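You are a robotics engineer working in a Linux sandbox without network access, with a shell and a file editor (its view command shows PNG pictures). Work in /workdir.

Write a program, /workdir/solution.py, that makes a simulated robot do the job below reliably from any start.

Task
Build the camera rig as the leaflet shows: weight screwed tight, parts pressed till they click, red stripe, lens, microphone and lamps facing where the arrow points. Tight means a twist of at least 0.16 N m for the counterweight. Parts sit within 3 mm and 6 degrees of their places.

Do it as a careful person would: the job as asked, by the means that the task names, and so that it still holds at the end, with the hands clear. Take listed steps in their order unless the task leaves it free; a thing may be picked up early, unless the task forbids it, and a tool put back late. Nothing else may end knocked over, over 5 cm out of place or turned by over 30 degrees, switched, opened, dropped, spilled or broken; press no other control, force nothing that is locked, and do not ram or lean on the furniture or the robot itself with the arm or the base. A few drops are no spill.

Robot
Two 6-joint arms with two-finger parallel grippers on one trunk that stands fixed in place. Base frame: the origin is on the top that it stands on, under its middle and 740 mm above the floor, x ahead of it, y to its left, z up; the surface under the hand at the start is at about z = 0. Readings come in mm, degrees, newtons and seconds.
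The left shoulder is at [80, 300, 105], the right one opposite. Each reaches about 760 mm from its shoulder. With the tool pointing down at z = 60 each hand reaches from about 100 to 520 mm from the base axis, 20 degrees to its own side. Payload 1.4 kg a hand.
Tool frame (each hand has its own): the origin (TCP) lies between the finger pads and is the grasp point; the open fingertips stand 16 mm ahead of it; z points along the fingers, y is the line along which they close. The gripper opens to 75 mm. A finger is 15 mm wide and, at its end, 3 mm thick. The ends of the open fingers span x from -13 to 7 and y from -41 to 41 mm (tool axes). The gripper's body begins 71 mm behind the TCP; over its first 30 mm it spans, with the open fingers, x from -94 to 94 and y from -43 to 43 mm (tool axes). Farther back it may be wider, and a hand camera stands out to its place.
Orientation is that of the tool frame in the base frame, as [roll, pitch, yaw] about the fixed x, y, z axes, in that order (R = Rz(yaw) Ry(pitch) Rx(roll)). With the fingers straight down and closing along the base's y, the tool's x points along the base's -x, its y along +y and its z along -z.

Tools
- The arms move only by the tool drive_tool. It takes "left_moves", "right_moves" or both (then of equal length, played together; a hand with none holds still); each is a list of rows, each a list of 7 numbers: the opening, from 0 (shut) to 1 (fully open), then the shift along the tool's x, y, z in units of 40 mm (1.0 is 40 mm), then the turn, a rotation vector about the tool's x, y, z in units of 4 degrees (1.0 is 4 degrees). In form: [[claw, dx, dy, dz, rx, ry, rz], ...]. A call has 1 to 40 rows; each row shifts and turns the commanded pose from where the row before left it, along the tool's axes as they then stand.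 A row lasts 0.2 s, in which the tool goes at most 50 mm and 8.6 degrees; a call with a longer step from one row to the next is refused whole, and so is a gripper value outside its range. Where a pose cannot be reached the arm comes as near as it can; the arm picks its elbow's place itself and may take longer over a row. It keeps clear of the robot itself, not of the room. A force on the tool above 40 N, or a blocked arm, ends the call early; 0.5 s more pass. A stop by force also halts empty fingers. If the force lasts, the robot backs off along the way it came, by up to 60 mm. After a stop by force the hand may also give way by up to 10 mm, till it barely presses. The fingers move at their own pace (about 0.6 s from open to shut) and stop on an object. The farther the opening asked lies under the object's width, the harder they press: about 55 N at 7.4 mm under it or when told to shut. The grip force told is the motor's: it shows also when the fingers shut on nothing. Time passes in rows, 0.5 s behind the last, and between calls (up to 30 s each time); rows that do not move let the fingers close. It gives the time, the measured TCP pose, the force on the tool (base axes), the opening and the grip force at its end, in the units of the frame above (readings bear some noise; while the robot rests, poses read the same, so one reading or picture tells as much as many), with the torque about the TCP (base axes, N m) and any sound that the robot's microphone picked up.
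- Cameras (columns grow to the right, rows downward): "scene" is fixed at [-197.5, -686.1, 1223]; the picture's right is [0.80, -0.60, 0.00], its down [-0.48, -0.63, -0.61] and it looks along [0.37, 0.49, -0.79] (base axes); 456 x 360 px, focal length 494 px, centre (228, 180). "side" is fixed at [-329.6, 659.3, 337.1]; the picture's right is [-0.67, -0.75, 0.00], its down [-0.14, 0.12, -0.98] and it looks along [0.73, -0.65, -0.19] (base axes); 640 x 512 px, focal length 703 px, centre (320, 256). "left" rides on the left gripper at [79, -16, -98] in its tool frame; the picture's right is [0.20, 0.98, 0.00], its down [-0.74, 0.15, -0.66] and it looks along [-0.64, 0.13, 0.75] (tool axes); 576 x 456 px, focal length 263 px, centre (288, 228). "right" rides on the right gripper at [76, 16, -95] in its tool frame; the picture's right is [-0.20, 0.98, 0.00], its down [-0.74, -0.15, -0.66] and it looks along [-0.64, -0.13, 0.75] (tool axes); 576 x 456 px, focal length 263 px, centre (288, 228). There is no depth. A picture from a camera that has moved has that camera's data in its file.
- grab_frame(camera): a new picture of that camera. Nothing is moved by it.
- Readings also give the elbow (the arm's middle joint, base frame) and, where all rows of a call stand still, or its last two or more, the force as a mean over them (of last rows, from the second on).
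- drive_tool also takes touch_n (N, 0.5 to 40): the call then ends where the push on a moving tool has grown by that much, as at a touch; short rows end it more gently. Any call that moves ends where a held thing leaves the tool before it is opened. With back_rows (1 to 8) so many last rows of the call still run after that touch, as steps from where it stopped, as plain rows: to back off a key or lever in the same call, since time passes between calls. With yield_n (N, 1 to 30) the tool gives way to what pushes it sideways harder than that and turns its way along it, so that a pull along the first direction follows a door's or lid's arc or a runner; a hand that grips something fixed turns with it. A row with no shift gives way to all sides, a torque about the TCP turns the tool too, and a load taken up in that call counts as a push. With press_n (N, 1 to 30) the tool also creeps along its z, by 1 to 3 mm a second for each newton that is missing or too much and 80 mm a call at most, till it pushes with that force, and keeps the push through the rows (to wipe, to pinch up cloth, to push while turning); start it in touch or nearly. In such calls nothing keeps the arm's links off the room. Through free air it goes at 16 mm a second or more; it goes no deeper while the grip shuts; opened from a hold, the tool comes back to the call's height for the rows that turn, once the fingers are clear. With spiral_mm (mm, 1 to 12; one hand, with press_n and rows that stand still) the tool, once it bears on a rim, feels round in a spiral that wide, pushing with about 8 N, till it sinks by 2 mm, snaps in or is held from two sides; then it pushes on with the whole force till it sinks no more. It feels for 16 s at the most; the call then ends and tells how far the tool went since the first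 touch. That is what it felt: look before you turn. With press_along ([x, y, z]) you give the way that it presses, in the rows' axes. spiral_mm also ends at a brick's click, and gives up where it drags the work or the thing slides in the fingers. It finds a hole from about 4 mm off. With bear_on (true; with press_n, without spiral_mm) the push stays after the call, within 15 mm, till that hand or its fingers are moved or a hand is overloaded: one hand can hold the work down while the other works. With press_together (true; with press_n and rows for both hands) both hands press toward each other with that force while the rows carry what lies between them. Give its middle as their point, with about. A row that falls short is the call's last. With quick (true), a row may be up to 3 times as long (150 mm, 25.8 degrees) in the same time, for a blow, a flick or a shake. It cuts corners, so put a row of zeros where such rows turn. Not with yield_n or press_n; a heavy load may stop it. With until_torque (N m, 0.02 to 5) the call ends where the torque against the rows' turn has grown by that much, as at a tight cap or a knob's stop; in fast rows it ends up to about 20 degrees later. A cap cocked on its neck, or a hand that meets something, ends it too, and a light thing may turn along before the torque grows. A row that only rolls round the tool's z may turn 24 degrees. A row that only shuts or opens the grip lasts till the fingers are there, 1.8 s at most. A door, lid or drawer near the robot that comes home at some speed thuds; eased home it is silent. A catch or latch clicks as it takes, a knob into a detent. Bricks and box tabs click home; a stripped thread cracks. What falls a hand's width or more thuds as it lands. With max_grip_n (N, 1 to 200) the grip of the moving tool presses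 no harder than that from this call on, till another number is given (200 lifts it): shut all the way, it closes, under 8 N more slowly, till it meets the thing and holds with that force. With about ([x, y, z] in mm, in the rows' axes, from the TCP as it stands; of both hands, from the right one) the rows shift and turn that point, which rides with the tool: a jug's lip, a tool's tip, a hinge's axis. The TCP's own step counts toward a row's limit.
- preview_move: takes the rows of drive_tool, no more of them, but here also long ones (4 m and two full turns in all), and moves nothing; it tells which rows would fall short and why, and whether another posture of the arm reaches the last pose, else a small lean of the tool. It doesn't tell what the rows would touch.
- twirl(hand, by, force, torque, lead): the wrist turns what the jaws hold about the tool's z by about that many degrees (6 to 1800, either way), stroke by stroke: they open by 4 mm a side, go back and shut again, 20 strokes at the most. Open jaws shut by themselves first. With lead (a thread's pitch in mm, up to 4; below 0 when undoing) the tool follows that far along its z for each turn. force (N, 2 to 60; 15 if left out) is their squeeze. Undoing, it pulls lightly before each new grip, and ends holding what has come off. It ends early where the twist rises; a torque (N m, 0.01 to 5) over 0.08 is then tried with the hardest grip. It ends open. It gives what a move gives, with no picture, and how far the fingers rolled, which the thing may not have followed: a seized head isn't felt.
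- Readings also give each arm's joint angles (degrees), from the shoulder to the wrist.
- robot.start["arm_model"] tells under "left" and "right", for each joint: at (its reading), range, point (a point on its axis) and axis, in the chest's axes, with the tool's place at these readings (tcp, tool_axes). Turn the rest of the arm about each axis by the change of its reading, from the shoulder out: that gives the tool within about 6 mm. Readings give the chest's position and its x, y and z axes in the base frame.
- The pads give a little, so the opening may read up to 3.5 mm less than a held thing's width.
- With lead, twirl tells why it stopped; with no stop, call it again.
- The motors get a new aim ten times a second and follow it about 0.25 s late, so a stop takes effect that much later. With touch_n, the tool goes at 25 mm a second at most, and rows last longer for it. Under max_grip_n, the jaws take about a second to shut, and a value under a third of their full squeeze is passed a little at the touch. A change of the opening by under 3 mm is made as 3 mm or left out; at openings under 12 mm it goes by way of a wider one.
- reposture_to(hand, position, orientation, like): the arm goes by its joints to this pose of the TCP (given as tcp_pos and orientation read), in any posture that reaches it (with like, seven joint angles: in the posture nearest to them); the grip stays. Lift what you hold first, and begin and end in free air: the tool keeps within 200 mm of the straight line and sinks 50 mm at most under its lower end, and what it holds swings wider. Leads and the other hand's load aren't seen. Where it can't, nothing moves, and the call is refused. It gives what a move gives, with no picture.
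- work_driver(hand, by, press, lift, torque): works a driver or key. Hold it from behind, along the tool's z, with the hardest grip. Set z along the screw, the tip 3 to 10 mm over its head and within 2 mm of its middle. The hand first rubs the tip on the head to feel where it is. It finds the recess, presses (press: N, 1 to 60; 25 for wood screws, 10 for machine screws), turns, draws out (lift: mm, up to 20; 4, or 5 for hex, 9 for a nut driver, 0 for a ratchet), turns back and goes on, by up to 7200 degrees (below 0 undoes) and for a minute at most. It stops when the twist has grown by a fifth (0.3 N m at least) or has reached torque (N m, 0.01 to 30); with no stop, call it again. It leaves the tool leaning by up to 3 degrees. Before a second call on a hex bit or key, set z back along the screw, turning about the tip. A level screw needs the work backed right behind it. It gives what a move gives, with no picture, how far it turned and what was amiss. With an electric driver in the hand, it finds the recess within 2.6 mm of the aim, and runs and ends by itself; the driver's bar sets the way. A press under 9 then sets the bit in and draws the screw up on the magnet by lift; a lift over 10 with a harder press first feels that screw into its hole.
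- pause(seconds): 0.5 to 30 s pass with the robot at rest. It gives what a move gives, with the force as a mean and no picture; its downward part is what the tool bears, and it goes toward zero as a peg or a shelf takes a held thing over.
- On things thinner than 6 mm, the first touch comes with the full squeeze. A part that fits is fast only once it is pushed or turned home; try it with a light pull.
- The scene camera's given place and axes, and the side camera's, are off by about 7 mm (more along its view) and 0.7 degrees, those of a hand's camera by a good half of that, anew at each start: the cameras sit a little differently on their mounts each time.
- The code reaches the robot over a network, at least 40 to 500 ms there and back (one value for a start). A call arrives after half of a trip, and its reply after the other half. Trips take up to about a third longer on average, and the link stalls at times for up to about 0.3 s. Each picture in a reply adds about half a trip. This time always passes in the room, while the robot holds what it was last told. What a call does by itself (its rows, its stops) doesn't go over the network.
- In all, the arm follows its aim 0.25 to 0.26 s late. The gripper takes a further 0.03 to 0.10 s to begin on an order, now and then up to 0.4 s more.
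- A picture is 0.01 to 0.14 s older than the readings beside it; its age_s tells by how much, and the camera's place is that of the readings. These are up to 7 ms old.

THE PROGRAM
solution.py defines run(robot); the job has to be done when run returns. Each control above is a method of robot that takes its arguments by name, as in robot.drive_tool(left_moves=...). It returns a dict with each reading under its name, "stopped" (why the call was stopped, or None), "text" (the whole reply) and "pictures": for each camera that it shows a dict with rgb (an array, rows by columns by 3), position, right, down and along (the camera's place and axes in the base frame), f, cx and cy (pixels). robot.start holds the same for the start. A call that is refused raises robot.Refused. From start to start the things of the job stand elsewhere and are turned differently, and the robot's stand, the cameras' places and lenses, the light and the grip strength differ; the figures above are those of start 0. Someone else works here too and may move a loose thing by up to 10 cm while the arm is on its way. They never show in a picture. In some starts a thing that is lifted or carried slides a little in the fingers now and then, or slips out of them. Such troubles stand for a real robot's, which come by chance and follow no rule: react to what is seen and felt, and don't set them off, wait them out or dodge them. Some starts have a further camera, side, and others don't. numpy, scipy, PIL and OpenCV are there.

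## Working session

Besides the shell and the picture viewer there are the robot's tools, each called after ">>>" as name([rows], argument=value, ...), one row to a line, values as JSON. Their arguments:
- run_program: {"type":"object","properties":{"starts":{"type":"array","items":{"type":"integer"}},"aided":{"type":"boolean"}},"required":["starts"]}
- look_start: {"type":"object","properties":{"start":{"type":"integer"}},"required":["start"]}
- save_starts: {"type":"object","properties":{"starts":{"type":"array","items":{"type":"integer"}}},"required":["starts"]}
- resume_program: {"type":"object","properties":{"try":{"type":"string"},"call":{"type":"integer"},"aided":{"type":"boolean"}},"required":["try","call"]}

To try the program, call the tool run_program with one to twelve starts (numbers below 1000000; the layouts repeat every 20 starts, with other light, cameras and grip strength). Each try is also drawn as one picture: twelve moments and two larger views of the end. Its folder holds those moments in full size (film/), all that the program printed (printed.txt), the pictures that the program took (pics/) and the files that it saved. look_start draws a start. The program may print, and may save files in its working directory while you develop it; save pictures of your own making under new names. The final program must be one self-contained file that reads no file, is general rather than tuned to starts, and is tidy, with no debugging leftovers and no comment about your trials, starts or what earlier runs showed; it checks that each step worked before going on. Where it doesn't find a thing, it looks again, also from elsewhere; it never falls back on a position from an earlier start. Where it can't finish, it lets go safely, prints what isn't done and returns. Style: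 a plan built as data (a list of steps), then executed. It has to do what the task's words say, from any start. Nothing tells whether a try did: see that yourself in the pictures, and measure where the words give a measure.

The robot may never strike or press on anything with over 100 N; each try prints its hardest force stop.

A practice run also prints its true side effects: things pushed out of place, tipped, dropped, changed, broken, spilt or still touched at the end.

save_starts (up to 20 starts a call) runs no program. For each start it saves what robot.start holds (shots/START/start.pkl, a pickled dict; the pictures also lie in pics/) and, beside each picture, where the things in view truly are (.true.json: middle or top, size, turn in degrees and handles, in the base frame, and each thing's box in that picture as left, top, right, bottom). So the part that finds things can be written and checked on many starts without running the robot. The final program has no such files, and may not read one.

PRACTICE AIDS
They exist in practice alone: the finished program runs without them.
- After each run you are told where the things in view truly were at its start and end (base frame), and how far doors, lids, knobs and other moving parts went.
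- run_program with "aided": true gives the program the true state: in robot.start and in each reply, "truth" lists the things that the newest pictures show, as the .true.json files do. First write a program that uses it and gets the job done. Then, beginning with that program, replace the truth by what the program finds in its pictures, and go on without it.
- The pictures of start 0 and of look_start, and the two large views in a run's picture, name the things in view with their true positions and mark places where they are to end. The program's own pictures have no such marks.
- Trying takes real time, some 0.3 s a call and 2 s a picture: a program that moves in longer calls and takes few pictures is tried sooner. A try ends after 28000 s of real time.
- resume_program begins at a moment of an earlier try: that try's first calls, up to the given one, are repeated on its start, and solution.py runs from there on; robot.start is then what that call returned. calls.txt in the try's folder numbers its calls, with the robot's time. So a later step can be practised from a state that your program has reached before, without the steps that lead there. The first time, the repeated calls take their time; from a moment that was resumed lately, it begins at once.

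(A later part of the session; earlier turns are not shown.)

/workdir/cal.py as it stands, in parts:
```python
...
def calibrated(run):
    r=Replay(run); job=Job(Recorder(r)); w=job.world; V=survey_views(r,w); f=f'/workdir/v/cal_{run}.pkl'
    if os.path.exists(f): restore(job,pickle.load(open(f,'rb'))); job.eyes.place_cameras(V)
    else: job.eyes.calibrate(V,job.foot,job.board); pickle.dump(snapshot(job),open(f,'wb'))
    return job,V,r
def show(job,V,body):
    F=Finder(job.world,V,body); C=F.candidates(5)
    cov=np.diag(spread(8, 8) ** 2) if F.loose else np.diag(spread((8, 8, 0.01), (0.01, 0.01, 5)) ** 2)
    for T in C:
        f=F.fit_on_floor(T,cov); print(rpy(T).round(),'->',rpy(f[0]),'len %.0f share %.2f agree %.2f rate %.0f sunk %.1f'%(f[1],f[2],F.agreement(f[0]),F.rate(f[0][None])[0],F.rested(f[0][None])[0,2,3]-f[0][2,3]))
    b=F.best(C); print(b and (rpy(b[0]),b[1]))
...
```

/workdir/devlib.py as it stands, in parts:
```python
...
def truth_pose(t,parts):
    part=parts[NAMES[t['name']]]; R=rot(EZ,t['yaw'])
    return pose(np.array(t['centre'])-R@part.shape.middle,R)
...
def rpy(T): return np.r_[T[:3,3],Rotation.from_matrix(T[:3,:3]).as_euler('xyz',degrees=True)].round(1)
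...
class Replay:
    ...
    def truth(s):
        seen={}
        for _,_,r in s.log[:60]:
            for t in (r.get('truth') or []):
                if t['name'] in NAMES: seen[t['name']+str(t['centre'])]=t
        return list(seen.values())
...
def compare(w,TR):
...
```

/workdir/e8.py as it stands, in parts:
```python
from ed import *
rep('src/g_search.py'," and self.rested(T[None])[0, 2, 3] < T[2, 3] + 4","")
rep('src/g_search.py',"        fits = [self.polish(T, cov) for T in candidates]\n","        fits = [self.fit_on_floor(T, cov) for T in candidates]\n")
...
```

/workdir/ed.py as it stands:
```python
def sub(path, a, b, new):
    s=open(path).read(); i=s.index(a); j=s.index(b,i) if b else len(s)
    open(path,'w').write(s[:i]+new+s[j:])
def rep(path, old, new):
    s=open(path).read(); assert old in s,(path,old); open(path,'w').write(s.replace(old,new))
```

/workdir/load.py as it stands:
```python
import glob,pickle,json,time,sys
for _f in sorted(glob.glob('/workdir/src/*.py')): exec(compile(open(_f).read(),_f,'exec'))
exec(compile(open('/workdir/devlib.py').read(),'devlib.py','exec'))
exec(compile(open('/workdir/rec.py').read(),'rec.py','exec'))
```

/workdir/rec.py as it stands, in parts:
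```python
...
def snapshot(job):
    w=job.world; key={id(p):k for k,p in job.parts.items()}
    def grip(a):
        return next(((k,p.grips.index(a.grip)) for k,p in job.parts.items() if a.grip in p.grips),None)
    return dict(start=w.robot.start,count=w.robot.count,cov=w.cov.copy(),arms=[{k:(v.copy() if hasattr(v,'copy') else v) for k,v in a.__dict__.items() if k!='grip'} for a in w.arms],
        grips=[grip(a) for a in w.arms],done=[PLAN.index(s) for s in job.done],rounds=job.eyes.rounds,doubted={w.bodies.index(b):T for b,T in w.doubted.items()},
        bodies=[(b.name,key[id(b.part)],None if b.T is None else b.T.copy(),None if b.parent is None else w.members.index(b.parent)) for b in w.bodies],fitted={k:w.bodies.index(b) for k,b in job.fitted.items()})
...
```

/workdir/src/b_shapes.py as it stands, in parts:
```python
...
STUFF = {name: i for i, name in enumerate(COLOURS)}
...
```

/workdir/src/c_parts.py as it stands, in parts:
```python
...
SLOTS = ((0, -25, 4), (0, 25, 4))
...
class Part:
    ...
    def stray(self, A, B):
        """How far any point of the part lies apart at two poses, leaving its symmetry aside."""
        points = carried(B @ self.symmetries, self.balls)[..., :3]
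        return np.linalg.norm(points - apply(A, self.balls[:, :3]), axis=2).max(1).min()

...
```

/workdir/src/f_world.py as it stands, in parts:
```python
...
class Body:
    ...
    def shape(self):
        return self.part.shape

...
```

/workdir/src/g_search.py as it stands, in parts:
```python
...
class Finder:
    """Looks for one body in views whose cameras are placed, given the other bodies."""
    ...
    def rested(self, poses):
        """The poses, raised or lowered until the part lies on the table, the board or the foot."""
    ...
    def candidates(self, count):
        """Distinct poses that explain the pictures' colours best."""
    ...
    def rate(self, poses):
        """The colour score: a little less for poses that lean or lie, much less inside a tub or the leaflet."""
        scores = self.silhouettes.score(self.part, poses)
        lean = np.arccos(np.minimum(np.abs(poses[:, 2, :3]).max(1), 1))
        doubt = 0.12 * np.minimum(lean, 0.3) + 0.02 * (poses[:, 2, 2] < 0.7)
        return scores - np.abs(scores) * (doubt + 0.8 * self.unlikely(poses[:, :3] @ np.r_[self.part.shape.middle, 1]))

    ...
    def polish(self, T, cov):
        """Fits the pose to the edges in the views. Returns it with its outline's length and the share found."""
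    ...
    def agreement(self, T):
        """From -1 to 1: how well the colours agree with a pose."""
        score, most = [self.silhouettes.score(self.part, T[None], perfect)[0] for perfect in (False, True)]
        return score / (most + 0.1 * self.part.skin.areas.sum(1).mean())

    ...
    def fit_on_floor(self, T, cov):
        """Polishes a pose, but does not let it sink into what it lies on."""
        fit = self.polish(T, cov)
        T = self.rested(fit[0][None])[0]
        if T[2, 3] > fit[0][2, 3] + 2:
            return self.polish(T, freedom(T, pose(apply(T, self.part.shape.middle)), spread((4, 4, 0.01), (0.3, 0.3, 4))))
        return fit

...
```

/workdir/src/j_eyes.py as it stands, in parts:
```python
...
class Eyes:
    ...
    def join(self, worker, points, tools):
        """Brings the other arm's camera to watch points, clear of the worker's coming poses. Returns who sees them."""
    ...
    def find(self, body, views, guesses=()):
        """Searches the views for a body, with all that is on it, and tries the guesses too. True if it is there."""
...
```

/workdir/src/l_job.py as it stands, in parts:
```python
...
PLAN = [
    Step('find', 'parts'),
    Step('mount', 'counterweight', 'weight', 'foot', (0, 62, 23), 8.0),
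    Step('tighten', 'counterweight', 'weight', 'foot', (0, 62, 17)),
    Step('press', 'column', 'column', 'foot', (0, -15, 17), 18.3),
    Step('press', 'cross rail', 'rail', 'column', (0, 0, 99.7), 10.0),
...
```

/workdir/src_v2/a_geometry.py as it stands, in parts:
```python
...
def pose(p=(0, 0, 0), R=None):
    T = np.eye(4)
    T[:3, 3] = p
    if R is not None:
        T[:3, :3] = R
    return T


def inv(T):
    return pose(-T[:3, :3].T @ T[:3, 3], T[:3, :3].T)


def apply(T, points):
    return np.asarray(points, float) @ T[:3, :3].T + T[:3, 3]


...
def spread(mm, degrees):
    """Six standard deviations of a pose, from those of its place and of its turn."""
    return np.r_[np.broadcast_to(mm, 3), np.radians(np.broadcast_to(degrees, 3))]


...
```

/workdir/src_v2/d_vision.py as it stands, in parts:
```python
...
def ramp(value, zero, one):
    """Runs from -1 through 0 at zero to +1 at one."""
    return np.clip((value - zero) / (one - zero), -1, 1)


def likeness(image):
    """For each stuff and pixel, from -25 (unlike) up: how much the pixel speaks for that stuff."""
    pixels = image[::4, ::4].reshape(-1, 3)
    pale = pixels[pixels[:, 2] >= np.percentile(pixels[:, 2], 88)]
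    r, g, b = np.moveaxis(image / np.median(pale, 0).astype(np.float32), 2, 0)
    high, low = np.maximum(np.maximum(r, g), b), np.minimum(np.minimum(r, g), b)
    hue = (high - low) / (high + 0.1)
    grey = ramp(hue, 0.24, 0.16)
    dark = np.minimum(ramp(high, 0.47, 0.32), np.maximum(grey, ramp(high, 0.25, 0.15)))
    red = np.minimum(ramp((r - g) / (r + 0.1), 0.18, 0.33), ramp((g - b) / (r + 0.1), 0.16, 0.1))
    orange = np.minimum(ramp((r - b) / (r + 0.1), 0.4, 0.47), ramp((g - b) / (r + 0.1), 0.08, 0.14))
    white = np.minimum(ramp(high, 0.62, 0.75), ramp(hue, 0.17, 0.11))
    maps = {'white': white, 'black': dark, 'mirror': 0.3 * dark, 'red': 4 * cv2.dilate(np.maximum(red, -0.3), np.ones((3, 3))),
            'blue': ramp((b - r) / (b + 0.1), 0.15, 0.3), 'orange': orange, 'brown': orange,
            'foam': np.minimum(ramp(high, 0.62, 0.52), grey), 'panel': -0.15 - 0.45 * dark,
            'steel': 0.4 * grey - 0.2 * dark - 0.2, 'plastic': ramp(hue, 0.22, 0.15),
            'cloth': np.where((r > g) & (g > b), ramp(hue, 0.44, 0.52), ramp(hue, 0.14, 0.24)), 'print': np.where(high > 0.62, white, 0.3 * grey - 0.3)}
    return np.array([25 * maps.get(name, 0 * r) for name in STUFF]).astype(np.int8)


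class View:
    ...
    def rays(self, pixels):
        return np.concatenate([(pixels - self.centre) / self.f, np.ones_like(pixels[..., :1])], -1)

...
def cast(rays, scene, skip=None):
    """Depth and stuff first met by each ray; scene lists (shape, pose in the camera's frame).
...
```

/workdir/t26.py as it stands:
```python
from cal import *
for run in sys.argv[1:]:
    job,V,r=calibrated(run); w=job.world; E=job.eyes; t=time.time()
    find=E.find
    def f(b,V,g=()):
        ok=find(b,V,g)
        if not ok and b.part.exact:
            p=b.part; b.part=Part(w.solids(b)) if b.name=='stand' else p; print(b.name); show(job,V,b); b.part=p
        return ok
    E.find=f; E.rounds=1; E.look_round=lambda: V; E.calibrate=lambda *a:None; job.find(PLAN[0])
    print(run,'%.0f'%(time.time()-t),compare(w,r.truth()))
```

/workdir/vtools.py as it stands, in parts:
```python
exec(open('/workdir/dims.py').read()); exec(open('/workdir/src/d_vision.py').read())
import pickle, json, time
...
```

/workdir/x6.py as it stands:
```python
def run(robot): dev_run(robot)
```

```bash
cd /workdir && cat > t28.py <<'EOF'
from cal import *
for run in sys.argv[1:]:
    job,V,r=calibrated(run); w=job.world; P=job.parts
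    TR=r.truth(); st=[t for t in TR if t['name']=='filter stand'][0]
    T=truth_pose(st,P); T[2,3]=st['centre'][2]-8
    scene0=[(P['stand'].shape,T)]+[(P['filter'].shape,T@pose(s)) for s in SLOTS]
    print(run,st['centre'],st['size'])
    for v in V:
        sc=[(s,inv(v.T)@X) for s,X in scene0]
        h,wd=v.blind.shape; px=np.mgrid[0:wd:2,0:h:2].T.reshape(-1,2).astype(float)
        d,stuff=cast(v.rays(px),sc); S=stuff.reshape(-1,wd//2)
        pixels = v.image[::4, ::4].reshape(-1, 3); pale = pixels[pixels[:, 2] >= np.percentile(pixels[:, 2], 88)]
        I=(v.image/np.median(pale,0))[::2,::2]; out=[]
        for n in('brown','orange'):
            m=cv2.erode(((S==STUFF[n])&~v.blind[::2,::2]).astype(np.uint8),np.ones((3,3)))>0
            if m.sum()>15:
                c=I[m]; r_,g,b=c.T
                out.append('%s n%d rgb %s rb %s gb %s'%(n,m.sum(),np.median(c,0).round(2),np.percentile((r_-b)/(r_+.1),[15,50,85]).round(2),np.percentile((g-b)/(r_+.1),[15,50,85]).round(2)))
        ring=(cv2.dilate((S>0).astype(np.uint8),np.ones((15,15)))>0)&(cv2.dilate((S>0).astype(np.uint8),np.ones((5,5)))==0)&~v.blind[::2,::2]
        if out:
            c=I[ring]; r_,g,b=c.T
            print('  ',' | '.join(out),'| ring',np.median(c,0).round(2),np.percentile((r_-b)/(r_+.1),[15,50,85]).round(2))
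EOF
python3 t28.py 008_start1 007_start0 007_start3
```

```text
008_start1 [298.0, -260.0, 18.0] [80.0, 84.0, 16.0]
   brown n266 rgb [0.59 0.44 0.29] rb [0.39 0.44 0.46] gb [0.19 0.22 0.23] | orange n145 rgb [0.69 0.46 0.27] rb [0.51 0.53 0.57] gb [0.24 0.25 0.27] | ring [0.94 0.94 0.93] [-0.    0.01  0.19]
   brown n271 rgb [0.59 0.44 0.29] rb [0.4  0.43 0.44] gb [0.19 0.21 0.22] | orange n63 rgb [0.57 0.38 0.22] rb [0.47 0.54 0.59] gb [0.22 0.25 0.27] | ring [0.95 0.95 0.94] [-0.    0.01  0.28]
   brown n151 rgb [0.58 0.42 0.28] rb [0.41 0.44 0.46] gb [0.2  0.22 0.23] | ring [0.9  0.89 0.88] [0.   0.02 0.29]
   brown n213 rgb [0.54 0.4  0.27] rb [0.4  0.43 0.45] gb [0.2  0.21 0.23] | ring [0.84 0.83 0.83] [0.   0.02 0.29]
   brown n57 rgb [0.55 0.41 0.29] rb [0.38 0.41 0.42] gb [0.18 0.2  0.22] | ring [0.64 0.57 0.48] [-0.02  0.01  0.27]
   brown n805 rgb [0.57 0.43 0.3 ] rb [0.39 0.4  0.42] gb [0.17 0.19 0.2 ] | orange n706 rgb [0.62 0.4  0.2 ] rb [0.52 0.57 0.58] gb [0.26 0.27 0.28] | ring [0.74 0.74 0.74] [-0.    0.01  0.03]
   brown n1682 rgb [0.61 0.47 0.35] rb [0.35 0.36 0.39] gb [0.15 0.17 0.19] | orange n214 rgb [0.82 0.59 0.37] rb [0.48 0.5  0.54] gb [0.24 0.26 0.27] | ring [0.86 0.85 0.85] [0.   0.01 0.01]
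   brown n1099 rgb [0.59 0.46 0.34] rb [0.36 0.37 0.39] gb [0.16 0.18 0.19] | orange n126 rgb [0.73 0.5  0.29] rb [0.48 0.52 0.54] gb [0.24 0.25 0.27] | ring [0.84 0.84 0.83] [0.   0.01 0.02]
   brown n1330 rgb [0.65 0.53 0.45] rb [0.26 0.28 0.3 ] gb [0.1  0.12 0.14] | orange n374 rgb [0.58 0.37 0.21] rb [0.43 0.53 0.56] gb [0.21 0.23 0.25] | ring [0.96 0.96 0.96] [-0.01 -0.    0.  ]
   brown n1149 rgb [0.64 0.48 0.34] rb [0.34 0.39 0.42] gb [0.17 0.2  0.21] | orange n953 rgb [0.73 0.5  0.29] rb [0.5  0.53 0.56] gb [0.25 0.26 0.27] | ring [0.88 0.88 0.88] [-0.01  0.    0.02]
   brown n474 rgb [0.63 0.48 0.34] rb [0.36 0.39 0.41] gb [0.18 0.19 0.2 ] | orange n419 rgb [0.72 0.49 0.28] rb [0.5  0.53 0.56] gb [0.24 0.26 0.27] | ring [0.93 0.93 0.93] [-0.02 -0.    0.02]
   brown n530 rgb [0.73 0.58 0.45] rb [0.33 0.34 0.36] gb [0.15 0.16 0.18] | orange n171 rgb [0.65 0.43 0.22] rb [0.45 0.54 0.59] gb [0.24 0.25 0.26] | ring [0.85 0.85 0.85] [-0.01  0.    0.02]
007_start0 [298.0, -360.0, 18.0] [80.0, 84.0, 16.0]
   brown n170 rgb [0.58 0.43 0.28] rb [0.38 0.44 0.47] gb [0.19 0.22 0.23] | orange n79 rgb [0.67 0.47 0.28] rb [0.5  0.52 0.54] gb [0.24 0.25 0.27] | ring [0.91 0.91 0.9 ] [-0.    0.01  0.28]
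   brown n105 rgb [0.6  0.44 0.29] rb [0.4  0.44 0.45] gb [0.19 0.22 0.23] | ring [1. 1. 1.] [-0.    0.    0.01]
   brown n126 rgb [0.57 0.41 0.26] rb [0.42 0.45 0.47] gb [0.2  0.22 0.23] | ring [0.9  0.89 0.89] [0.01 0.02 0.31]
   brown n248 rgb [0.57 0.41 0.27] rb [0.41 0.45 0.47] gb [0.2  0.22 0.23] | ring [0.91 0.89 0.89] [0.01 0.02 0.31]
   brown n29 rgb [0.57 0.42 0.29] rb [0.39 0.41 0.44] gb [0.18 0.2  0.21] | ring [0.67 0.58 0.48] [-0.01  0.03  0.28]
   brown n795 rgb [0.52 0.39 0.26] rb [0.41 0.43 0.44] gb [0.19 0.21 0.22] | orange n1096 rgb [0.64 0.44 0.26] rb [0.51 0.53 0.57] gb [0.25 0.26 0.28] | ring [0.8  0.79 0.79] [0.   0.01 0.02]
   brown n720 rgb [0.56 0.42 0.29] rb [0.35 0.42 0.43] gb [0.17 0.2  0.21] | orange n29 rgb [0.58 0.4  0.22] rb [0.51 0.53 0.54] gb [0.24 0.25 0.27] | ring [0.87 0.85 0.85] [0.01 0.02 0.03]
   brown n926 rgb [0.51 0.38 0.26] rb [0.38 0.41 0.44] gb [0.19 0.2  0.21] | orange n1275 rgb [0.64 0.43 0.23] rb [0.53 0.55 0.57] gb [0.26 0.27 0.28] | ring [0.96 0.96 0.96] [-0.    0.    0.01]
   brown n447 rgb [0.6  0.45 0.31] rb [0.36 0.4  0.43] gb [0.18 0.2  0.21] | orange n449 rgb [0.66 0.44 0.24] rb [0.52 0.55 0.57] gb [0.25 0.27 0.28] | ring [0.94 0.93 0.94] [-0.02 -0.01  0.01]
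   brown n1558 rgb [0.63 0.49 0.36] rb [0.36 0.38 0.41] gb [0.16 0.18 0.2 ] | orange n447 rgb [0.69 0.44 0.23] rb [0.49 0.56 0.59] gb [0.25 0.26 0.28] | ring [0.97 0.97 0.97] [-0.01 -0.    0.01]
007_start3 [298.0, -360.0, 18.0] [80.0, 84.0, 16.0]
   brown n169 rgb [0.57 0.42 0.27] rb [0.39 0.44 0.46] gb [0.19 0.22 0.23] | orange n79 rgb [0.7  0.49 0.28] rb [0.49 0.52 0.54] gb [0.23 0.25 0.26] | ring [0.88 0.87 0.87] [-0.    0.01  0.27]
   brown n147 rgb [0.58 0.42 0.28] rb [0.39 0.44 0.46] gb [0.19 0.21 0.23] | orange n29 rgb [0.53 0.33 0.17] rb [0.49 0.56 0.6 ] gb [0.21 0.24 0.26] | ring [0.93 0.92 0.92] [0.   0.01 0.29]
   brown n120 rgb [0.58 0.43 0.28] rb [0.41 0.45 0.46] gb [0.2  0.22 0.23] | ring [0.88 0.87 0.86] [0.01 0.03 0.3 ]
   brown n206 rgb [0.58 0.43 0.28] rb [0.4  0.45 0.46] gb [0.19 0.22 0.23] | ring [0.88 0.86 0.85] [0.01 0.03 0.3 ]
   brown n31 rgb [0.6  0.46 0.32] rb [0.26 0.4  0.43] gb [0.12 0.2  0.22] | ring [0.65 0.56 0.47] [-0.01  0.01  0.28]
   brown n757 rgb [0.55 0.38 0.26] rb [0.44 0.45 0.46] gb [0.18 0.19 0.2 ] | orange n857 rgb [0.62 0.38 0.2 ] rb [0.52 0.56 0.59] gb [0.23 0.25 0.27] | ring [0.89 0.84 0.83] [0.05 0.05 0.06]
   brown n570 rgb [0.61 0.43 0.28] rb [0.4  0.47 0.48] gb [0.18 0.21 0.23] | orange n20 rgb [0.76 0.51 0.29] rb [0.55 0.56 0.57] gb [0.26 0.27 0.27] | ring [0.94 0.88 0.8 ] [0.12 0.13 0.14]
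   brown n1019 rgb [0.51 0.39 0.29] rb [0.37 0.4  0.43] gb [0.18 0.19 0.21] | orange n1244 rgb [0.65 0.44 0.25] rb [0.52 0.54 0.56] gb [0.25 0.26 0.27] | ring [0.93 0.92 0.93] [-0.01  0.    0.01]
   brown n433 rgb [0.63 0.47 0.33] rb [0.38 0.41 0.43] gb [0.18 0.19 0.2 ] | orange n443 rgb [0.69 0.46 0.25] rb [0.52 0.54 0.57] gb [0.25 0.26 0.27] | ring [0.93 0.92 0.92] [-0.01  0.01  0.02]
   brown n1869 rgb [0.65 0.5  0.37] rb [0.36 0.38 0.4 ] gb [0.16 0.18 0.2 ] | orange n540 rgb [0.63 0.4  0.21] rb [0.48 0.55 0.59] gb [0.23 0.26 0.27] | ring [0.98 0.98 0.98] [-0.01  0.    0.01]
```

```bash
cd /workdir && python3 - <<'EOF'
from ed import *
rep('src/d_vision.py',"""    orange = np.minimum(ramp((r - b) / (r + 0.1), 0.4, 0.47), ramp((g - b) / (r + 0.1), 0.08, 0.14))
""","""    warmth, yellow = (r - b) / (r + 0.1), ramp((g - b) / (r + 0.1), 0.08, 0.14)
    orange = np.minimum(ramp(warmth, 0.41, 0.48), yellow)
    brown = np.minimum(np.minimum(ramp(warmth, 0.32, 0.38), ramp(warmth, 0.6, 0.5)), yellow)
""")
rep('src/d_vision.py',"'brown': orange","'brown': brown")
EOF
cat > t29.py <<'EOF'
from cal import *
run='007_start3'
job,V,r=calibrated(run); w=job.world; E=job.eyes
E.rounds=1; E.look_round=lambda: V; E.calibrate=lambda *a:None; job.find(PLAN[0])
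print(compare(w,r.truth()))
d=snapshot(job); pickle.dump(d,open('v/t29.pkl','wb'))
b=[b for b in w.bodies if b.name=='lamp'][1]; b.T=None
F=Finder(w,V,b); cov=np.diag(spread(8,8)**2)
for T in F.candidates(5):
    print('cand',rpy(T).round())
    for it in range(4):
        f=F.fit_on_floor(T,cov); T=f[0]; print('   ',rpy(T),apply(T,b.shape.middle).round(),'len %.0f share %.2f agree %.2f rate %.0f'%(f[1],f[2],F.agreement(T),F.rate(T[None])[0]))
print([t for t in r.truth() if 'lamp' in t['name']])
EOF
(python3 t29.py > o1.txt 2>&1 &) ; python3 t26.py 008_start1 007_start0; sleep 5; cat o1.txt
```

```text
008_start1 104 foot:1.1 boar:1.1 stan:1.9 filt:1.8 filt:2.0 leaf:8.7 tub:1.6 tub:2.3 tub![7, 25, -4, -7, 0] colu:0.9 rail:1.4 came:1.2 lamp:1.5 lamp:1.8 micr:1.9 weig:1.3
007_start0 77 foot:1.5 boar:0.4 stan:1.0 filt:1.0 filt:1.0 leaf![-13, -8, 0, 2, 0] tub:1.9 tub:4.6 tub:8.3 colu:0.6 rail:0.8 came:2.3 lamp:1.7 lamp:1.4 micr:0.6 weig:1.6
foot:1.7 boar:1.4 stan:1.4 filt:1.4 filt:1.5 leaf![-12, -8, 0, 2, 0] tub:1.5 tub:3.7 tub![18, -16, -4, -8, 0] colu:0.9 rail:1.3 came:0.4 lamp:2.0 lamp:MISSING micr:0.5 weig:2.0
cand [ 581. -373.   98.  169.   -9.  -99.]
    [ 570.8 -365.8   96.8  164.3  -12.4  -96.8] [ 557. -374.   52.] len 218 share 0.45 agree 0.41 rate 5634
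    [ 567.8 -364.8   98.   167.4  -12.2  -97.7] [ 556. -373.   52.] len 214 share 0.45 agree 0.41 rate 5650
    [ 567.  -364.7   98.2  168.1  -12.1  -97.9] [ 556. -373.   52.] len 219 share 0.45 agree 0.41 rate 5575
    [ 566.8 -364.7   98.2  168.2  -11.9  -97.6] [ 556. -373.   52.] len 216 share 0.45 agree 0.41 rate 5546
cand [ 544. -407.    8.   43.    5.  132.]
    [ 544.3 -407.7    9.6   38.5   -2.8  146.8] [ 562. -384.   47.] len 202 share 0.58 agree 0.65 rate 7850
    [ 542.8 -406.8   10.7   34.3  -10.8  155.4] [ 561. -385.   50.] len 246 share 0.82 agree 0.68 rate 7642
    [ 542.7 -406.8   10.7   34.3  -10.9  155.4] [ 561. -385.   50.] len 246 share 0.82 agree 0.68 rate 7646
    [ 542.7 -406.8   10.7   34.3  -10.9  155.4] [ 561. -385.   50.] len 246 share 0.82 agree 0.68 rate 7646
cand [ 549. -403.    6.  -22.    4.  -14.]
    [ 543.3 -406.2   10.8  -29.8   12.3  -19.1] [ 559. -387.   52.] len 282 share 0.58 agree 0.42 rate 5053
    [ 542.9 -406.3   11.2  -30.2   13.9  -19. ] [ 560. -387.   52.] len 273 share 0.61 agree 0.42 rate 4986
    [ 542.8 -406.3   11.2  -30.    14.   -19. ] [ 560. -387.   51.] len 273 share 0.60 agree 0.42 rate 4987
    [ 542.8 -406.3   11.2  -30.1   14.   -19.1] [ 560. -387.   51.] len 273 share 0.60 agree 0.42 rate 5000
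cand [ 561. -368.   97. -167.   -5. -147.]
    [ 560.  -369.9   98.4 -170.    -6.1 -138.5] [ 562. -379.   51.] len 200 share 0.36 agree 0.38 rate 4507
    [ 559.1 -369.6   98.2 -169.1   -5.9 -137.9] [ 562. -380.   51.] len 202 share 0.36 agree 0.40 rate 4714
    [ 557.6 -366.9   98.1 -168.    -6.4 -136.3] [ 561. -378.   51.] len 194 share 0.36 agree 0.48 rate 5559
    [ 560.1 -365.7   99.4 -171.2   -9.2 -133.1] [ 560. -376.   53.] len 199 share 0.34 agree 0.48 rate 6149
cand [ 578. -369.   92.  156.   12.  -23.]
    [ 571.5 -369.1   92.4  155.4    6.7  -21.3] [ 560. -386.   49.] len 230 share 0.41 agree 0.39 rate 4456
    [ 566.7 -366.    91.6  153.4   -0.3  -14.9] [ 561. -387.   49.] len 217 share 0.46 agree 0.42 rate 4728
    [ 566.5 -367.    91.2  153.2   -2.1   -9.5] [ 565. -389.   48.] len 206 share 0.51 agree 0.38 rate 4322
    [ 566.3 -367.    90.7  153.    -1.8   -9.2] [ 564. -389.   48.] len 203 share 0.53 agree 0.39 rate 4409
[{'name': 'lamp filter', 'centre': [273.0, -360.0, 49.0], 'size': [62.0, 4.0, 70.0], 'yaw': -90.0, 'tilt': 0, 'foot_top_z': [14.0, 84.0]}, {'name': 'lamp filter', 'centre': [323.0, -360.0, 49.0], 'size': [62.0, 4.0, 70.0], 'yaw': -90.0, 'tilt': 0, 'foot_top_z': [14.0, 84.0]}, {'name': 'video lamp', 'centre': [522.0, -306.0, 54.0], 'size': [70.0, 28.0, 96.0], 'yaw': 38.0, 'tilt': 19, 'foot_top_z': [-3.0, 112.0]}, {'name': 'video lamp', 'centre': [561.0, -383.0, 49.0], 'size': [70.0, 28.0, 96.0], 'yaw': 155.0, 'tilt': 36, 'foot_top_z': [-4.0, 102.0]}]
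```

```bash
cd /workdir && python3 - <<'EOF'
from ed import *
rep('src/g_search.py',"""        fit = self.polish(T, cov)
        T = self.rested(fit[0][None])[0]
""","""        fit = self.polish(T, cov)
        if fit[2] > 0.45 and self.part.stray(T, fit[0]) > 6:
            fit = self.polish(fit[0], cov)
        T = self.rested(fit[0][None])[0]
""")
EOF
(python3 t26.py 007_start3 > o1.txt 2>&1 &) ; python3 t26.py 008_start1; sleep 8; cat o1.txt; bash build.sh x6.py
```

```text
008_start1 78 foot:1.1 boar:1.1 stan:1.9 filt:1.8 filt:2.0 leaf:8.7 tub:1.6 tub:2.3 tub![7, 25, -4, -7, 0] colu:0.9 rail:1.3 came:1.2 lamp:1.5 lamp:1.8 micr:1.9 weig:1.3
```

```bash
cd /workdir && sleep 20; cat o1.txt
```

```text
lamp
[ 596. -384.   87.  152.   -4. -100.] -> [ 587.8 -377.    89.7  153.6   -8.7  -99.8] len 195 share 0.44 agree 0.46 rate 6302 sunk 0.0
[ 548. -402.    6.  -18.   14.   -9.] -> [ 542.9 -406.3   11.2  -30.1   14.   -19.1] len 265 share 0.60 agree 0.41 rate 4937 sunk -2.5
[ 555. -354.   87.  147.  -16.   -5.] -> [ 555.1 -356.8   88.   147.2  -12.8  -10.5] len 195 share 0.48 agree 0.43 rate 5116 sunk -1.8
[ 574. -378.   99. -178.   -9. -146.] -> [ 575.6 -375.6  100.  -180.   -11.8 -140.2] len 199 share 0.36 agree 0.36 rate 4666 sunk 0.0
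[ 620. -394.   53.  113.   19.  -93.] -> [ 615.1 -386.7   56.3  113.8   30.7  -81.1] len 160 share 0.51 agree 0.45 rate 5281 sunk 0.0
None
007_start3 88 foot:1.7 boar:1.4 stan:1.4 filt:1.4 filt:1.5 leaf![-12, -8, 0, 2, 0] tub:1.5 tub:3.7 tub![18, -16, -4, -8, 0] colu:0.9 rail:1.3 came:0.4 lamp:2.0 lamp:MISSING micr:0.5 weig:2.0
```

>>> run_program(starts=[1,2], aided=true)

```text
start 1: the program ran to its end; ended at 805 s after 372 calls; force stops 0; side effects: none; picture: runs/015_start1/film.png
truly, at the start (base frame, mm): rig foot middle [318.0, 30.0, 28.0], turned -90.0 degrees; lamp filter middle [273.0, -260.0, 49.0], turned -90.0 degrees; lamp filter middle [323.0, -260.0, 49.0], turned -90.0 degrees; counterweight middle [297.0, -137.0, 26.0], turned -16.0 degrees; column middle [268.0, 170.0, 65.0], turned -90.0 degrees; cross rail middle [465.0, 30.0, 24.0], turned -90.0 degrees; camera middle [270.0, 262.0, 47.0], turned 16.0 degrees; microphone middle [455.0, 319.0, 33.0], turned 24.0 degrees; video lamp middle [391.0, -220.0, 58.0], turned 176.0 degrees; video lamp middle [438.0, -300.0, 58.0], turned -86.0 degrees; filter stand middle [298.0, -260.0, 18.0], turned -90.0 degrees; green napkin middle [434.0, -478.0, 20.0], its own corners [[363.0, -566.0, 6.0], [509.0, -558.0, 6.0], [512.0, -422.0, 7.0], [354.0, -428.0, 5.0]], 27% lying open; camera rig leaflet middle [627.0, 259.0, 133.0], turned -90.0 degrees; napkin tub middle [433.0, -545.0, 30.0], turned -90.0 degrees; prep board middle [353.0, 30.0, 5.0], turned -90.0 degrees; towel tub middle [433.0, 575.0, 30.0], turned -90.0 degrees
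truly, at the end (base frame, mm): rig foot middle [317.0, 34.0, 28.0], turned -102.0 degrees; lamp filter middle [273.0, -260.0, 49.0], turned -90.0 degrees; lamp filter middle [323.0, -260.0, 49.0], turned -90.0 degrees; counterweight middle [378.0, 21.0, 43.0], turned 38.0 degrees; column middle [302.0, 37.0, 82.0], turned -103.0 degrees; cross rail middle [169.0, 166.0, 14.0], turned -95.0 degrees; camera middle [263.0, 292.0, 47.0], turned -25.0 degrees; microphone middle [455.0, 319.0, 33.0], turned 24.0 degrees; video lamp middle [391.0, -220.0, 58.0], turned 176.0 degrees; video lamp middle [438.0, -300.0, 58.0], turned -86.0 degrees; green napkin middle [434.0, -478.0, 20.0], its own corners [[363.0, -566.0, 6.0], [509.0, -558.0, 6.0], [512.0, -422.0, 7.0], [354.0, -428.0, 5.0]], 27% lying open; napkin tub middle [433.0, -545.0, 30.0], turned -90.0 degrees; red napkin middle [433.0, -611.0, 20.0], its own corners [[355.0, -664.0, 23.0], [513.0, -670.0, 7.0], [512.0, -547.0, 5.0], [358.0, -548.0, 10.0]], 24% lying open; towel tub middle [433.0, 575.0, 30.0], turned -90.0 degrees; blue tea towel middle [437.0, 577.0, 20.0], its own corners [[512.0, 485.0, 12.0], [474.0, 681.0, 5.0], [358.0, 675.0, 22.0], [354.0, 484.0, 44.0]], 25% lying open; filter stand middle [298.0, -260.0, 18.0], turned -90.0 degrees
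Setback: the rail is not where it was.
Setback: the rail did not click.
Setback: the rail did not click.
Setback: the rail did not click.
Setback: the rail did not click.
Setback: the rail did not click.
Setback: the rail did not click.
Setback: the rail did not click.
Not done: press the cross rail.
Not done: press the camera.
Not done: press the microphone.
Not done: press the first lamp.
Not done: press the second lamp.
Not done: slide the first filter.
Not done: slide the second filter.
Not done: inspect the rig.
calls 372 cpu 160 wall 1479

start 2: the program ran to its end; ended at 2389 s after 1205 calls; force stops 1, the hardest at 41 N; side effects: rig filter0 is still touched; picture: runs/015_start2/film.png
truly, at the start (base frame, mm): rig foot middle [322.0, -54.0, 28.0], turned -89.0 degrees; lamp filter middle [280.0, -345.0, 49.0], turned -89.0 degrees; lamp filter middle [330.0, -344.0, 49.0], turned -89.0 degrees; counterweight middle [248.0, -234.0, 26.0], turned -117.0 degrees; column middle [270.0, 85.0, 65.0], turned -89.0 degrees; cross rail middle [469.0, -53.0, 24.0], turned -89.0 degrees; camera middle [223.0, 190.0, 47.0], turned 145.0 degrees; microphone middle [467.0, 249.0, 33.0], turned 26.0 degrees; video lamp middle [387.0, -346.0, 58.0], turned -71.0 degrees; video lamp middle [506.0, -303.0, 58.0], turned -74.0 degrees; filter stand middle [305.0, -344.0, 18.0], turned -89.0 degrees; towel tub middle [433.0, 475.0, 30.0], turned -90.0 degrees; blue tea towel middle [437.0, 477.0, 20.0], its own corners [[512.0, 385.0, 12.0], [474.0, 581.0, 5.0], [358.0, 575.0, 22.0], [354.0, 384.0, 44.0]], 25% lying open; camera rig leaflet middle [623.0, 160.0, 133.0], turned -90.0 degrees; orange t-shirt middle [641.0, -225.0, 40.0],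 its own corners (two of the hem, then the upper outer ends) [[661.0, -175.0, 5.0], [657.0, -240.0, 6.0], [662.0, -310.0, 5.0], [600.0, -159.0, 5.0]], the middle of its top edge [649.0, -277.0, 52.0], 17% lying open; prep board middle [357.0, -54.0, 5.0], turned -89.0 degrees
truly, at the end (base frame, mm): rig foot middle [323.0, -54.0, 28.0], turned -88.0 degrees; lamp filter middle [299.0, -184.0, 306.0], turned -95.0 degrees; lamp filter middle [296.0, -169.0, 223.0], turned -89.0 degrees; counterweight middle [385.0, -52.0, 43.0], turned -154.0 degrees; column middle [308.0, -54.0, 82.0], turned -176.0 degrees; cross rail middle [308.0, -54.0, 141.0], turned -89.0 degrees; camera middle [289.0, -54.0, 180.0], turned -90.0 degrees; microphone middle [301.0, -54.0, 232.0], turned -90.0 degrees; video lamp middle [306.0, -169.0, 193.0], turned -89.0 degrees; video lamp middle [307.0, 61.0, 191.0], turned -91.0 degrees; blue tea towel middle [437.0, 477.0, 20.0], its own corners [[512.0, 385.0, 12.0], [474.0, 581.0, 5.0], [358.0, 575.0, 22.0], [354.0, 384.0, 44.0]], 25% lying open; towel tub middle [433.0, 475.0, 30.0], turned -90.0 degrees; filter stand middle [298.0, -344.0, 18.0], turned -89.0 degrees; prep board middle [358.0, -54.0, 5.0], turned -89.0 degrees
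Setback: the weight slipped out of the fingers.
Setback: the rail did not click.
Setback: the camera did not click.
Setback: the camera did not click.
Setback: the camera did not click.
Setback: the camera did not click.
Setback: the camera did not click.
Setback: the first filter did not stay at its seat.
Setback: the stand is not where it was.
Setback: the filter did not go into its slot.
Setback: the filter did not go into its slot.
Setback: the right arm did not get where it was sent.
Setback: the right arm did not get where it was sent.
Setback: the right arm did not get where it was sent.
While leaving off: the right arm did not get where it was sent.
While leaving off: the right arm did not get where it was sent.
While leaving off: the right arm did not get where it was sent.
Not done: slide the first filter.
Not done: slide the second filter.
Not done: inspect the rig.
calls 1205 cpu 377 wall 3684
```

```bash
cd /workdir; grep -v "^  #" runs/015_start1/trace.txt | grep -v CHECKPOINT | cut -c1-220 | head -120
```

```text
STEP find parts #0
WORLD foot[319, 30, 27, 0, 0, -90] boar[354, 30, 5, 0, 0, 90] stan[299, -260, 18, 0, 0, -90] filt[274, -260, 49, 0, 0, -90] filt[324, -260, 49, 0, 0, -90] leaf[601, 257, 132, 0, 0, -90] tub[435, -542, 31, 0, 0, 88] tub[4
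STEP mount counterweight #40
 LEG take weight right grip 0 tilt 30 cost 2.4 last #40
     CHECK weight moved [-0.3, -0.7, 0.0, -0.0, -0.0, -0.3] est [297.6, -136.2, 26.1, -0.0, -0.0, -156.1] true [297.0, -137.0, 26.0] y -16.0 t 0
SETBACK #42 Setback('the rail is not where it was')
RECOVER #42 ['rail']
WORLD foot[319, 31, 27, 0, 0, -90] boar[354, 31, 5, 0, 0, 90] stan[299, -260, 18, 0, 0, -90] filt[273, -260, 49, 0, 0, -90] filt[324, -260, 49, 0, 0, -90] leaf[601, 257, 132, 0, 0, -90] tub[435, -542, 31, 0, 0, 88] tub[4
STEP mount counterweight #82
 LEG take weight right grip 0 tilt 30 cost 2.5 last #82
     CHECK weight moved [-0.0, -0.1, -0.0, -0.0, -0.0, -0.1] est [297.7, -136.3, 26.1, -0.0, -0.0, -156.2] true [297.0, -137.0, 26.0] y -16.0 t 0
     CHECK weight moved [-0.2, 0.4, 0.1, 0.0, 0.1, -0.0] est [293.6, -138.2, 47.0, -0.1, -1.3, -155.9] true [292.0, -139.0, 47.0] y -16.0 t 1
 LEG line_up weight right grip 0 tilt 30 cost 1.1 last #89
     CHECK foot moved [-0.0, -0.0, 0.0, 0.0, 0.0, 0.0] est [319.2, 30.6, 27.1, -0.0, -0.0, -90.1] true [318.0, 30.0, 28.0] y -90.0 t 0
     CHECK weight moved [0.6, -0.4, -0.1, -0.6, -0.7, -0.1] est [378.8, 27.0, 83.0, -0.9, -1.7, -90.4] true [378.0, 27.0, 83.0] y 49.0 t 1
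     CHECK weight moved [-0.2, 0.1, -0.0, 0.1, 0.2, 0.0] est [380.7, 30.0, 61.2, 0.0, -0.1, -89.8] true [379.0, 30.0, 61.0] y 50.0 t 1
     ENTERED [0.8, 3.2, -3.0, 2.2, 3.1, -2.7] of 8.0
     CHECK foot moved [-0.1, 0.3, -0.0, -0.0, 0.0, -0.1] est [319.5, 30.7, 27.1, -0.0, -0.0, -90.2] true [318.0, 30.0, 28.0] y -90.0 t 0
STEP tighten counterweight #109
     CHECK weight moved [0.1, -0.0, 0.3, -0.4, 0.2, -0.0] est [381.6, 30.5, 49.3, -0.5, 0.2, -90.2] true [380.0, 30.0, 49.0] y 52.0 t 0
   TEST 0.3 [-0.01, -0.04, 0.03] 57.5
   TEST 2.1 [-0.23, -0.51, 0.05] 57.5
   TEST 0.99 [0.13, 0.22, 0.09] 57.8
   TEST 1.9 [-0.26, -0.4, 0.04] 58.3
   TEST 0.8 [-0.04, -0.06, 0.02] 57.0
   TEST 1.5 [-0.13, -0.07, 0.06] 56.1
   TEST 1.3 [-0.19, -0.21, 0.05] 56.1
   TEST 1.71 [-0.03, 0.03, 0.08] 56.5
   TEST 1.7 [-0.54, -0.41, 0.03] 57.5
   TEST 1.41 [-0.52, -0.39, 0.06] 56.9
   TEST 1.61 [-0.29, -0.3, 0.1] 57.6
   TEST 1.4 [-0.48, -0.36, 0.06] 57.5
   TEST 1.02 [-0.52, -0.45, 0.04] 57.8
   TEST 2.19 [0.33, 0.35, 0.09] 58.6
   TEST 2.02 [0.21, -0.13, 0.07] 58.5
   TEST 0.92 [-0.36, -0.42, 0.03] 58.7
   TEST 0.82 [-0.37, -0.4, 0.07] 57.7
   TEST 1.4 [-0.45, -0.48, 0.03] 57.5
   TEST 1.51 [-0.47, -0.55, 0.08] 58.1
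   TEST 1.33 [-0.69, -0.57, 0.03] 57.8
   TEST 1.1 [-0.42, -0.39, 0.06] 56.7
   TEST 1.82 [-0.3, -0.32, 0.07] 57.9
   TEST 1.89 [0.53, 0.45, 0.1] 57.0
   TEST 1.91 [0.23, 0.28, 0.09] 57.3
   TEST 1.4 [-0.47, -0.45, 0.03] 57.9
   TEST 1.4 [-0.46, -0.46, 0.07] 58.4
   TEST 1.6 [-0.44, -0.43, 0.03] 58.0
   TEST 1.51 [-0.49, -0.46, 0.03] 57.9
   TEST 0.81 [-0.17, -0.02, 0.05] 58.1
   TEST 1.1 [-0.13, 0.04, 0.05] 57.5
   TEST 2.2 [-0.37, -0.48, 0.07] 57.8
   TEST 0.81 [0.36, 0.43, 0.08] 57.7
   TEST 2.49 [0.21, 0.35, 0.25] 55.1
   TEST 2.1 [0.24, 0.27, 0.31] 52.3
   TEST 0.7 [0.37, 0.22, 0.51] 52.8
     CHECK foot moved [-3.9, -1.6, 0.1, 0.3, -0.2, -11.8] est [317.8, 34.7, 27.3, 0.3, -0.1, -101.9] true [317.0, 34.0, 28.0] y -102.0 t 0
STEP press column #191
 LEG take column left grip 0 tilt 30 cost 1.6 last #191
     CHECK column moved [0.1, 0.0, -0.0, 0.0, -0.0, -0.2] est [269.2, 171.3, 65.0, 0.0, 0.0, -90.0] true [268.0, 170.0, 65.0] y -90.0 t 0
     CHECK column moved [-0.4, 0.0, 0.2, 0.1, 0.2, 0.2] est [268.4, 170.4, 88.4, -0.2, 0.3, -89.8] true [267.0, 170.0, 88.0] y -90.0 t 0
 LEG line_up column left grip 0 tilt 30 cost 0.9 last #198
     CHECK foot moved [0.1, 0.4, -0.2, -0.0, -0.1, 0.0] est [318.1, 34.1, 27.3, -0.1, 0.0, -101.9] true [317.0, 34.0, 28.0] y -102.0 t 0
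     CHECK column moved [-0.2, -0.0, 0.1, 0.0, 0.0, 0.3] est [303.8, 37.6, 128.1, -0.1, 0.0, -101.6] true [303.0, 37.0, 128.0] y -102.0 t 0
     CHECK column moved [-0.1, -0.2, -0.0, -0.0, -0.0, 0.2] est [302.6, 36.8, 102.9, -0.2, 0.2, -101.8] true [301.0, 36.0, 103.0] y -102.0 t 0
     ENTERED [-0.4, 0.4, 12.7, -0.0, -0.2, -0.3] of 18.3
     CHECK foot moved [0.2, 0.2, -0.0, 0.0, -0.0, -0.0] est [318.2, 33.8, 27.2, -0.1, -0.0, -101.9] true [317.0, 34.0, 28.0] y -102.0 t 0
STEP press cross rail #227
 LEG take rail right grip 0 tilt 30 cost 3.1 last #227
     CHECK rail moved [0.0, -0.0, -0.0, 0.0, -0.0, -0.0] est [466.2, -27.0, 24.1, -0.2, 0.0, -90.1] true [465.0, 30.0, 24.0] y -90.0 t 0
     CHECK rail moved [61.0, 1.1, -2.6, 0.9, -1.1, -0.7] est [464.3, -91.2, 43.2, -0.2, -1.9, -90.7] true [463.0, 27.0, 43.0] y -90.0 t 1
 LEG line_up rail right grip 0 tilt 31 cost 1.3 last #235
     CHECK foot moved [0.1, 0.0, -0.0, 0.0, -0.0, -0.0] est [318.0, 33.4, 27.1, -0.1, -0.0, -102.0] true [317.0, 34.0, 28.0] y -102.0 t 0
     CHECK rail moved [-0.0, -0.0, 0.0, -0.0, -0.0, -0.2] est [298.3, 35.6, 178.0, 1.3, -1.3, -102.1] true [319.0, 152.0, 178.0] y -101.0 t 1
     CHECK rail moved [0.0, 0.0, 0.0, 0.0, -0.0, -0.0] est [300.1, 38.6, 154.0, 1.3, -1.1, -102.7] true [323.0, 155.0, 155.0] y -102.0 t 1
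     ENTERED [-16.5, 3.1, -29.2, 1.0, 2.4, 0.1] of 10.0
     CHECK rail moved [5.3, -1.9, 1.3, 0.4, 7.5, -1.4] est [303.4, 46.6, 177.7, 2.5, 9.0, -103.4] true [327.0, 163.0, 152.0] y -102.0 t 28
SETBACK #249 Miss('the rail did not click')
STEP press cross rail #249
 LEG line_up rail right grip 0 tilt 24 cost 2.7 last #249
     CHECK foot moved [0.0, 0.0, 0.0, 0.0, 0.0, 0.0] est [318.1, 33.2, 27.2, -0.1, -0.0, -102.0] true [317.0, 34.0, 28.0] y -102.0 t 0
     CHECK rail moved [-0.9, -0.1, -2.1, -0.0, 0.8, -0.0] est [301.9, 39.7, 170.3, 2.4, 3.5, -102.6] true [323.0, 152.0, 133.0] y -101.0 t 34
     CHECK rail moved [-0.6, 0.2, 1.6, -0.0, 1.7, 0.0] est [301.5, 39.2, 156.2, 1.1, 0.6, -102.2] true [321.0, 149.0, 109.0] y -100.0 t 39
     ENTERED [-0.2, 0.2, 2.8, 0.1, -0.3, -0.0] of 10.0
     CHECK rail moved [13.7, -0.1, -10.1, 0.4, -9.8, 0.1] est [299.4, 28.3, 155.3, 4.6, -3.3, -103.1] true [324.0, 157.0, 142.0] y -102.0 t 22
SETBACK #269 Miss('the rail did not click')
STEP press cross rail #269
 LEG line_up rail right grip 0 tilt 31 cost 4.0 last #269
     CHECK foot moved [0.0, 0.0, 0.0, 0.0, 0.0, -0.0] est [318.1, 33.1, 27.3, -0.1, -0.0, -102.0] true [317.0, 34.0, 28.0] y -102.0 t 0
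     CHECK rail moved [-3.3, -0.2, -4.2, -0.1, 1.9, -0.1] est [300.9, 41.3, 173.2, 1.6, 1.2, -102.3] true [323.0, 168.0, 171.0] y -100.0 t 19
     CHECK rail moved [5.4, 1.0, 4.5, 0.6, -1.6, -0.2] est [300.6, 34.9, 157.2, 1.3, -2.5, -102.6] true [323.0, 166.0, 145.0] y -100.0 t 21
     CHECK rail moved [-2.1, -0.2, -3.0, -0.1, 1.2, -0.0] est [301.6, 40.2, 153.0, 1.6, 0.7, -102.8] true [324.0, 170.0, 148.0] y -100.0 t 19
     ENTERED [1.2, -0.0, 1.4, -0.0, -0.6, -0.1] of 10.0
     CHECK rail moved [-0.3, -0.1, -1.2, -0.0, 0.5, -0.0] est [300.3, 38.7, 174.8, 1.9, 0.6, -102.6] true [323.0, 168.0, 170.0] y -100.0 t 20
SETBACK #290 Miss('the rail did not click')
STEP press cross rail #290
 LEG line_up rail right grip 0 tilt 29 cost 5.7 last #290
     CHECK foot moved [0.0, 0.0, -0.0, -0.0, 0.0, -0.0] est [318.2, 33.0, 27.3, -0.1, -0.0, -102.0] true [317.0, 34.0, 28.0] y -102.0 t 0
     CHECK rail moved [1.2, -0.3, 5.1, -0.1, -4.0, -0.0] est [300.1, 39.4, 175.3, 1.7, -2.6, -102.4] true [322.0, 170.0, 167.0] y -100.0 t 19
     CHECK rail moved [-1.5, -0.1, -1.3, -0.0, 0.4, 0.0] est [301.3, 40.5, 153.7, 1.2, -0.3, -102.5] true [323.0, 170.0, 151.0] y -100.0 t 18
     ENTERED [-0.3, 0.5, 2.0, -0.0, -0.2, 0.3] of 10.0
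     CHECK rail moved [0.0, 0.0, -0.0, -0.0, -0.0, 0.0] est [301.0, 38.8, 177.7, 1.3, -0.8, -102.3] true [323.0, 168.0, 174.0] y -100.0 t 18
SETBACK #311 Miss('the rail did not click')
STEP press cross rail #311
 LEG line_up rail right grip 0 tilt 32 cost 7.0 last #311
     CHECK foot moved [0.0, 0.0, -0.0, 0.0, 0.0, -0.0] est [318.2, 33.0, 27.3, -0.1, -0.0, -102.0] true [317.0, 34.0, 28.0] y -102.0 t 0
     CHECK rail moved [-0.9, -0.1, -3.1, -0.1, 1.4, -0.0] est [301.0, 38.7, 173.3, 1.1, 0.3, -102.5] true [323.0, 168.0, 172.0] y -100.0 t 18
     CHECK rail moved [0.0, 0.0, -0.0, -0.0, -0.0, 0.0] est [301.9, 38.9, 154.1, 1.3, -1.1, -102.9] true [326.0, 167.0, 149.0] y -100.0 t 20
     ENTERED [0.6, 0.0, 2.6, -0.1, -0.2, 0.0] of 10.0
     CHECK rail moved [3.7, 1.3, 5.4, 0.5, -2.2, 0.4] est [299.8, 36.0, 182.0, 1.6, -3.3, -102.1] true [322.0, 168.0, 172.0] y -100.0 t 20
SETBACK #330 Miss('the rail did not click')
STEP press cross rail #330
 LEG line_up rail right grip 0 tilt 33 cost 8.4 last #330
     CHECK foot moved [-0.0, 0.0, 0.0, 0.0, 0.0, -0.0] est [318.2, 33.0, 27.3, -0.1, -0.0, -102.0] true [317.0, 34.0, 28.0] y -102.0 t 0
     CHECK rail moved [0.0, 0.0, -0.0, 0.0, -0.0, 0.0] est [300.6, 38.8, 175.6, 1.3, -1.4, -102.2] true [322.0, 171.0, 170.0] y -100.0 t 18
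     CHECK rail moved [0.0, 0.0, -0.0, 0.0, -0.0, 0.0] est [301.5, 39.1, 154.6, 1.0, -0.9, -102.5] true [324.0, 171.0, 150.0] y -100.0 t 18
     ENTERED [0.5, 0.4, 2.8, -0.2, -0.0, -0.0] of 10.0
     CHECK rail moved [0.0, 0.0, -0.0, 0.0, -0.0, 0.0] est [300.6, 38.3, 176.0, 1.2, -0.6, -102.7] true [324.0, 170.0, 172.0] y -100.0 t 17
SETBACK #346 Miss('the rail did not click')
STEP press cross rail #346
 LEG line_up rail right grip 0 tilt 33 cost 9.9 last #346
```

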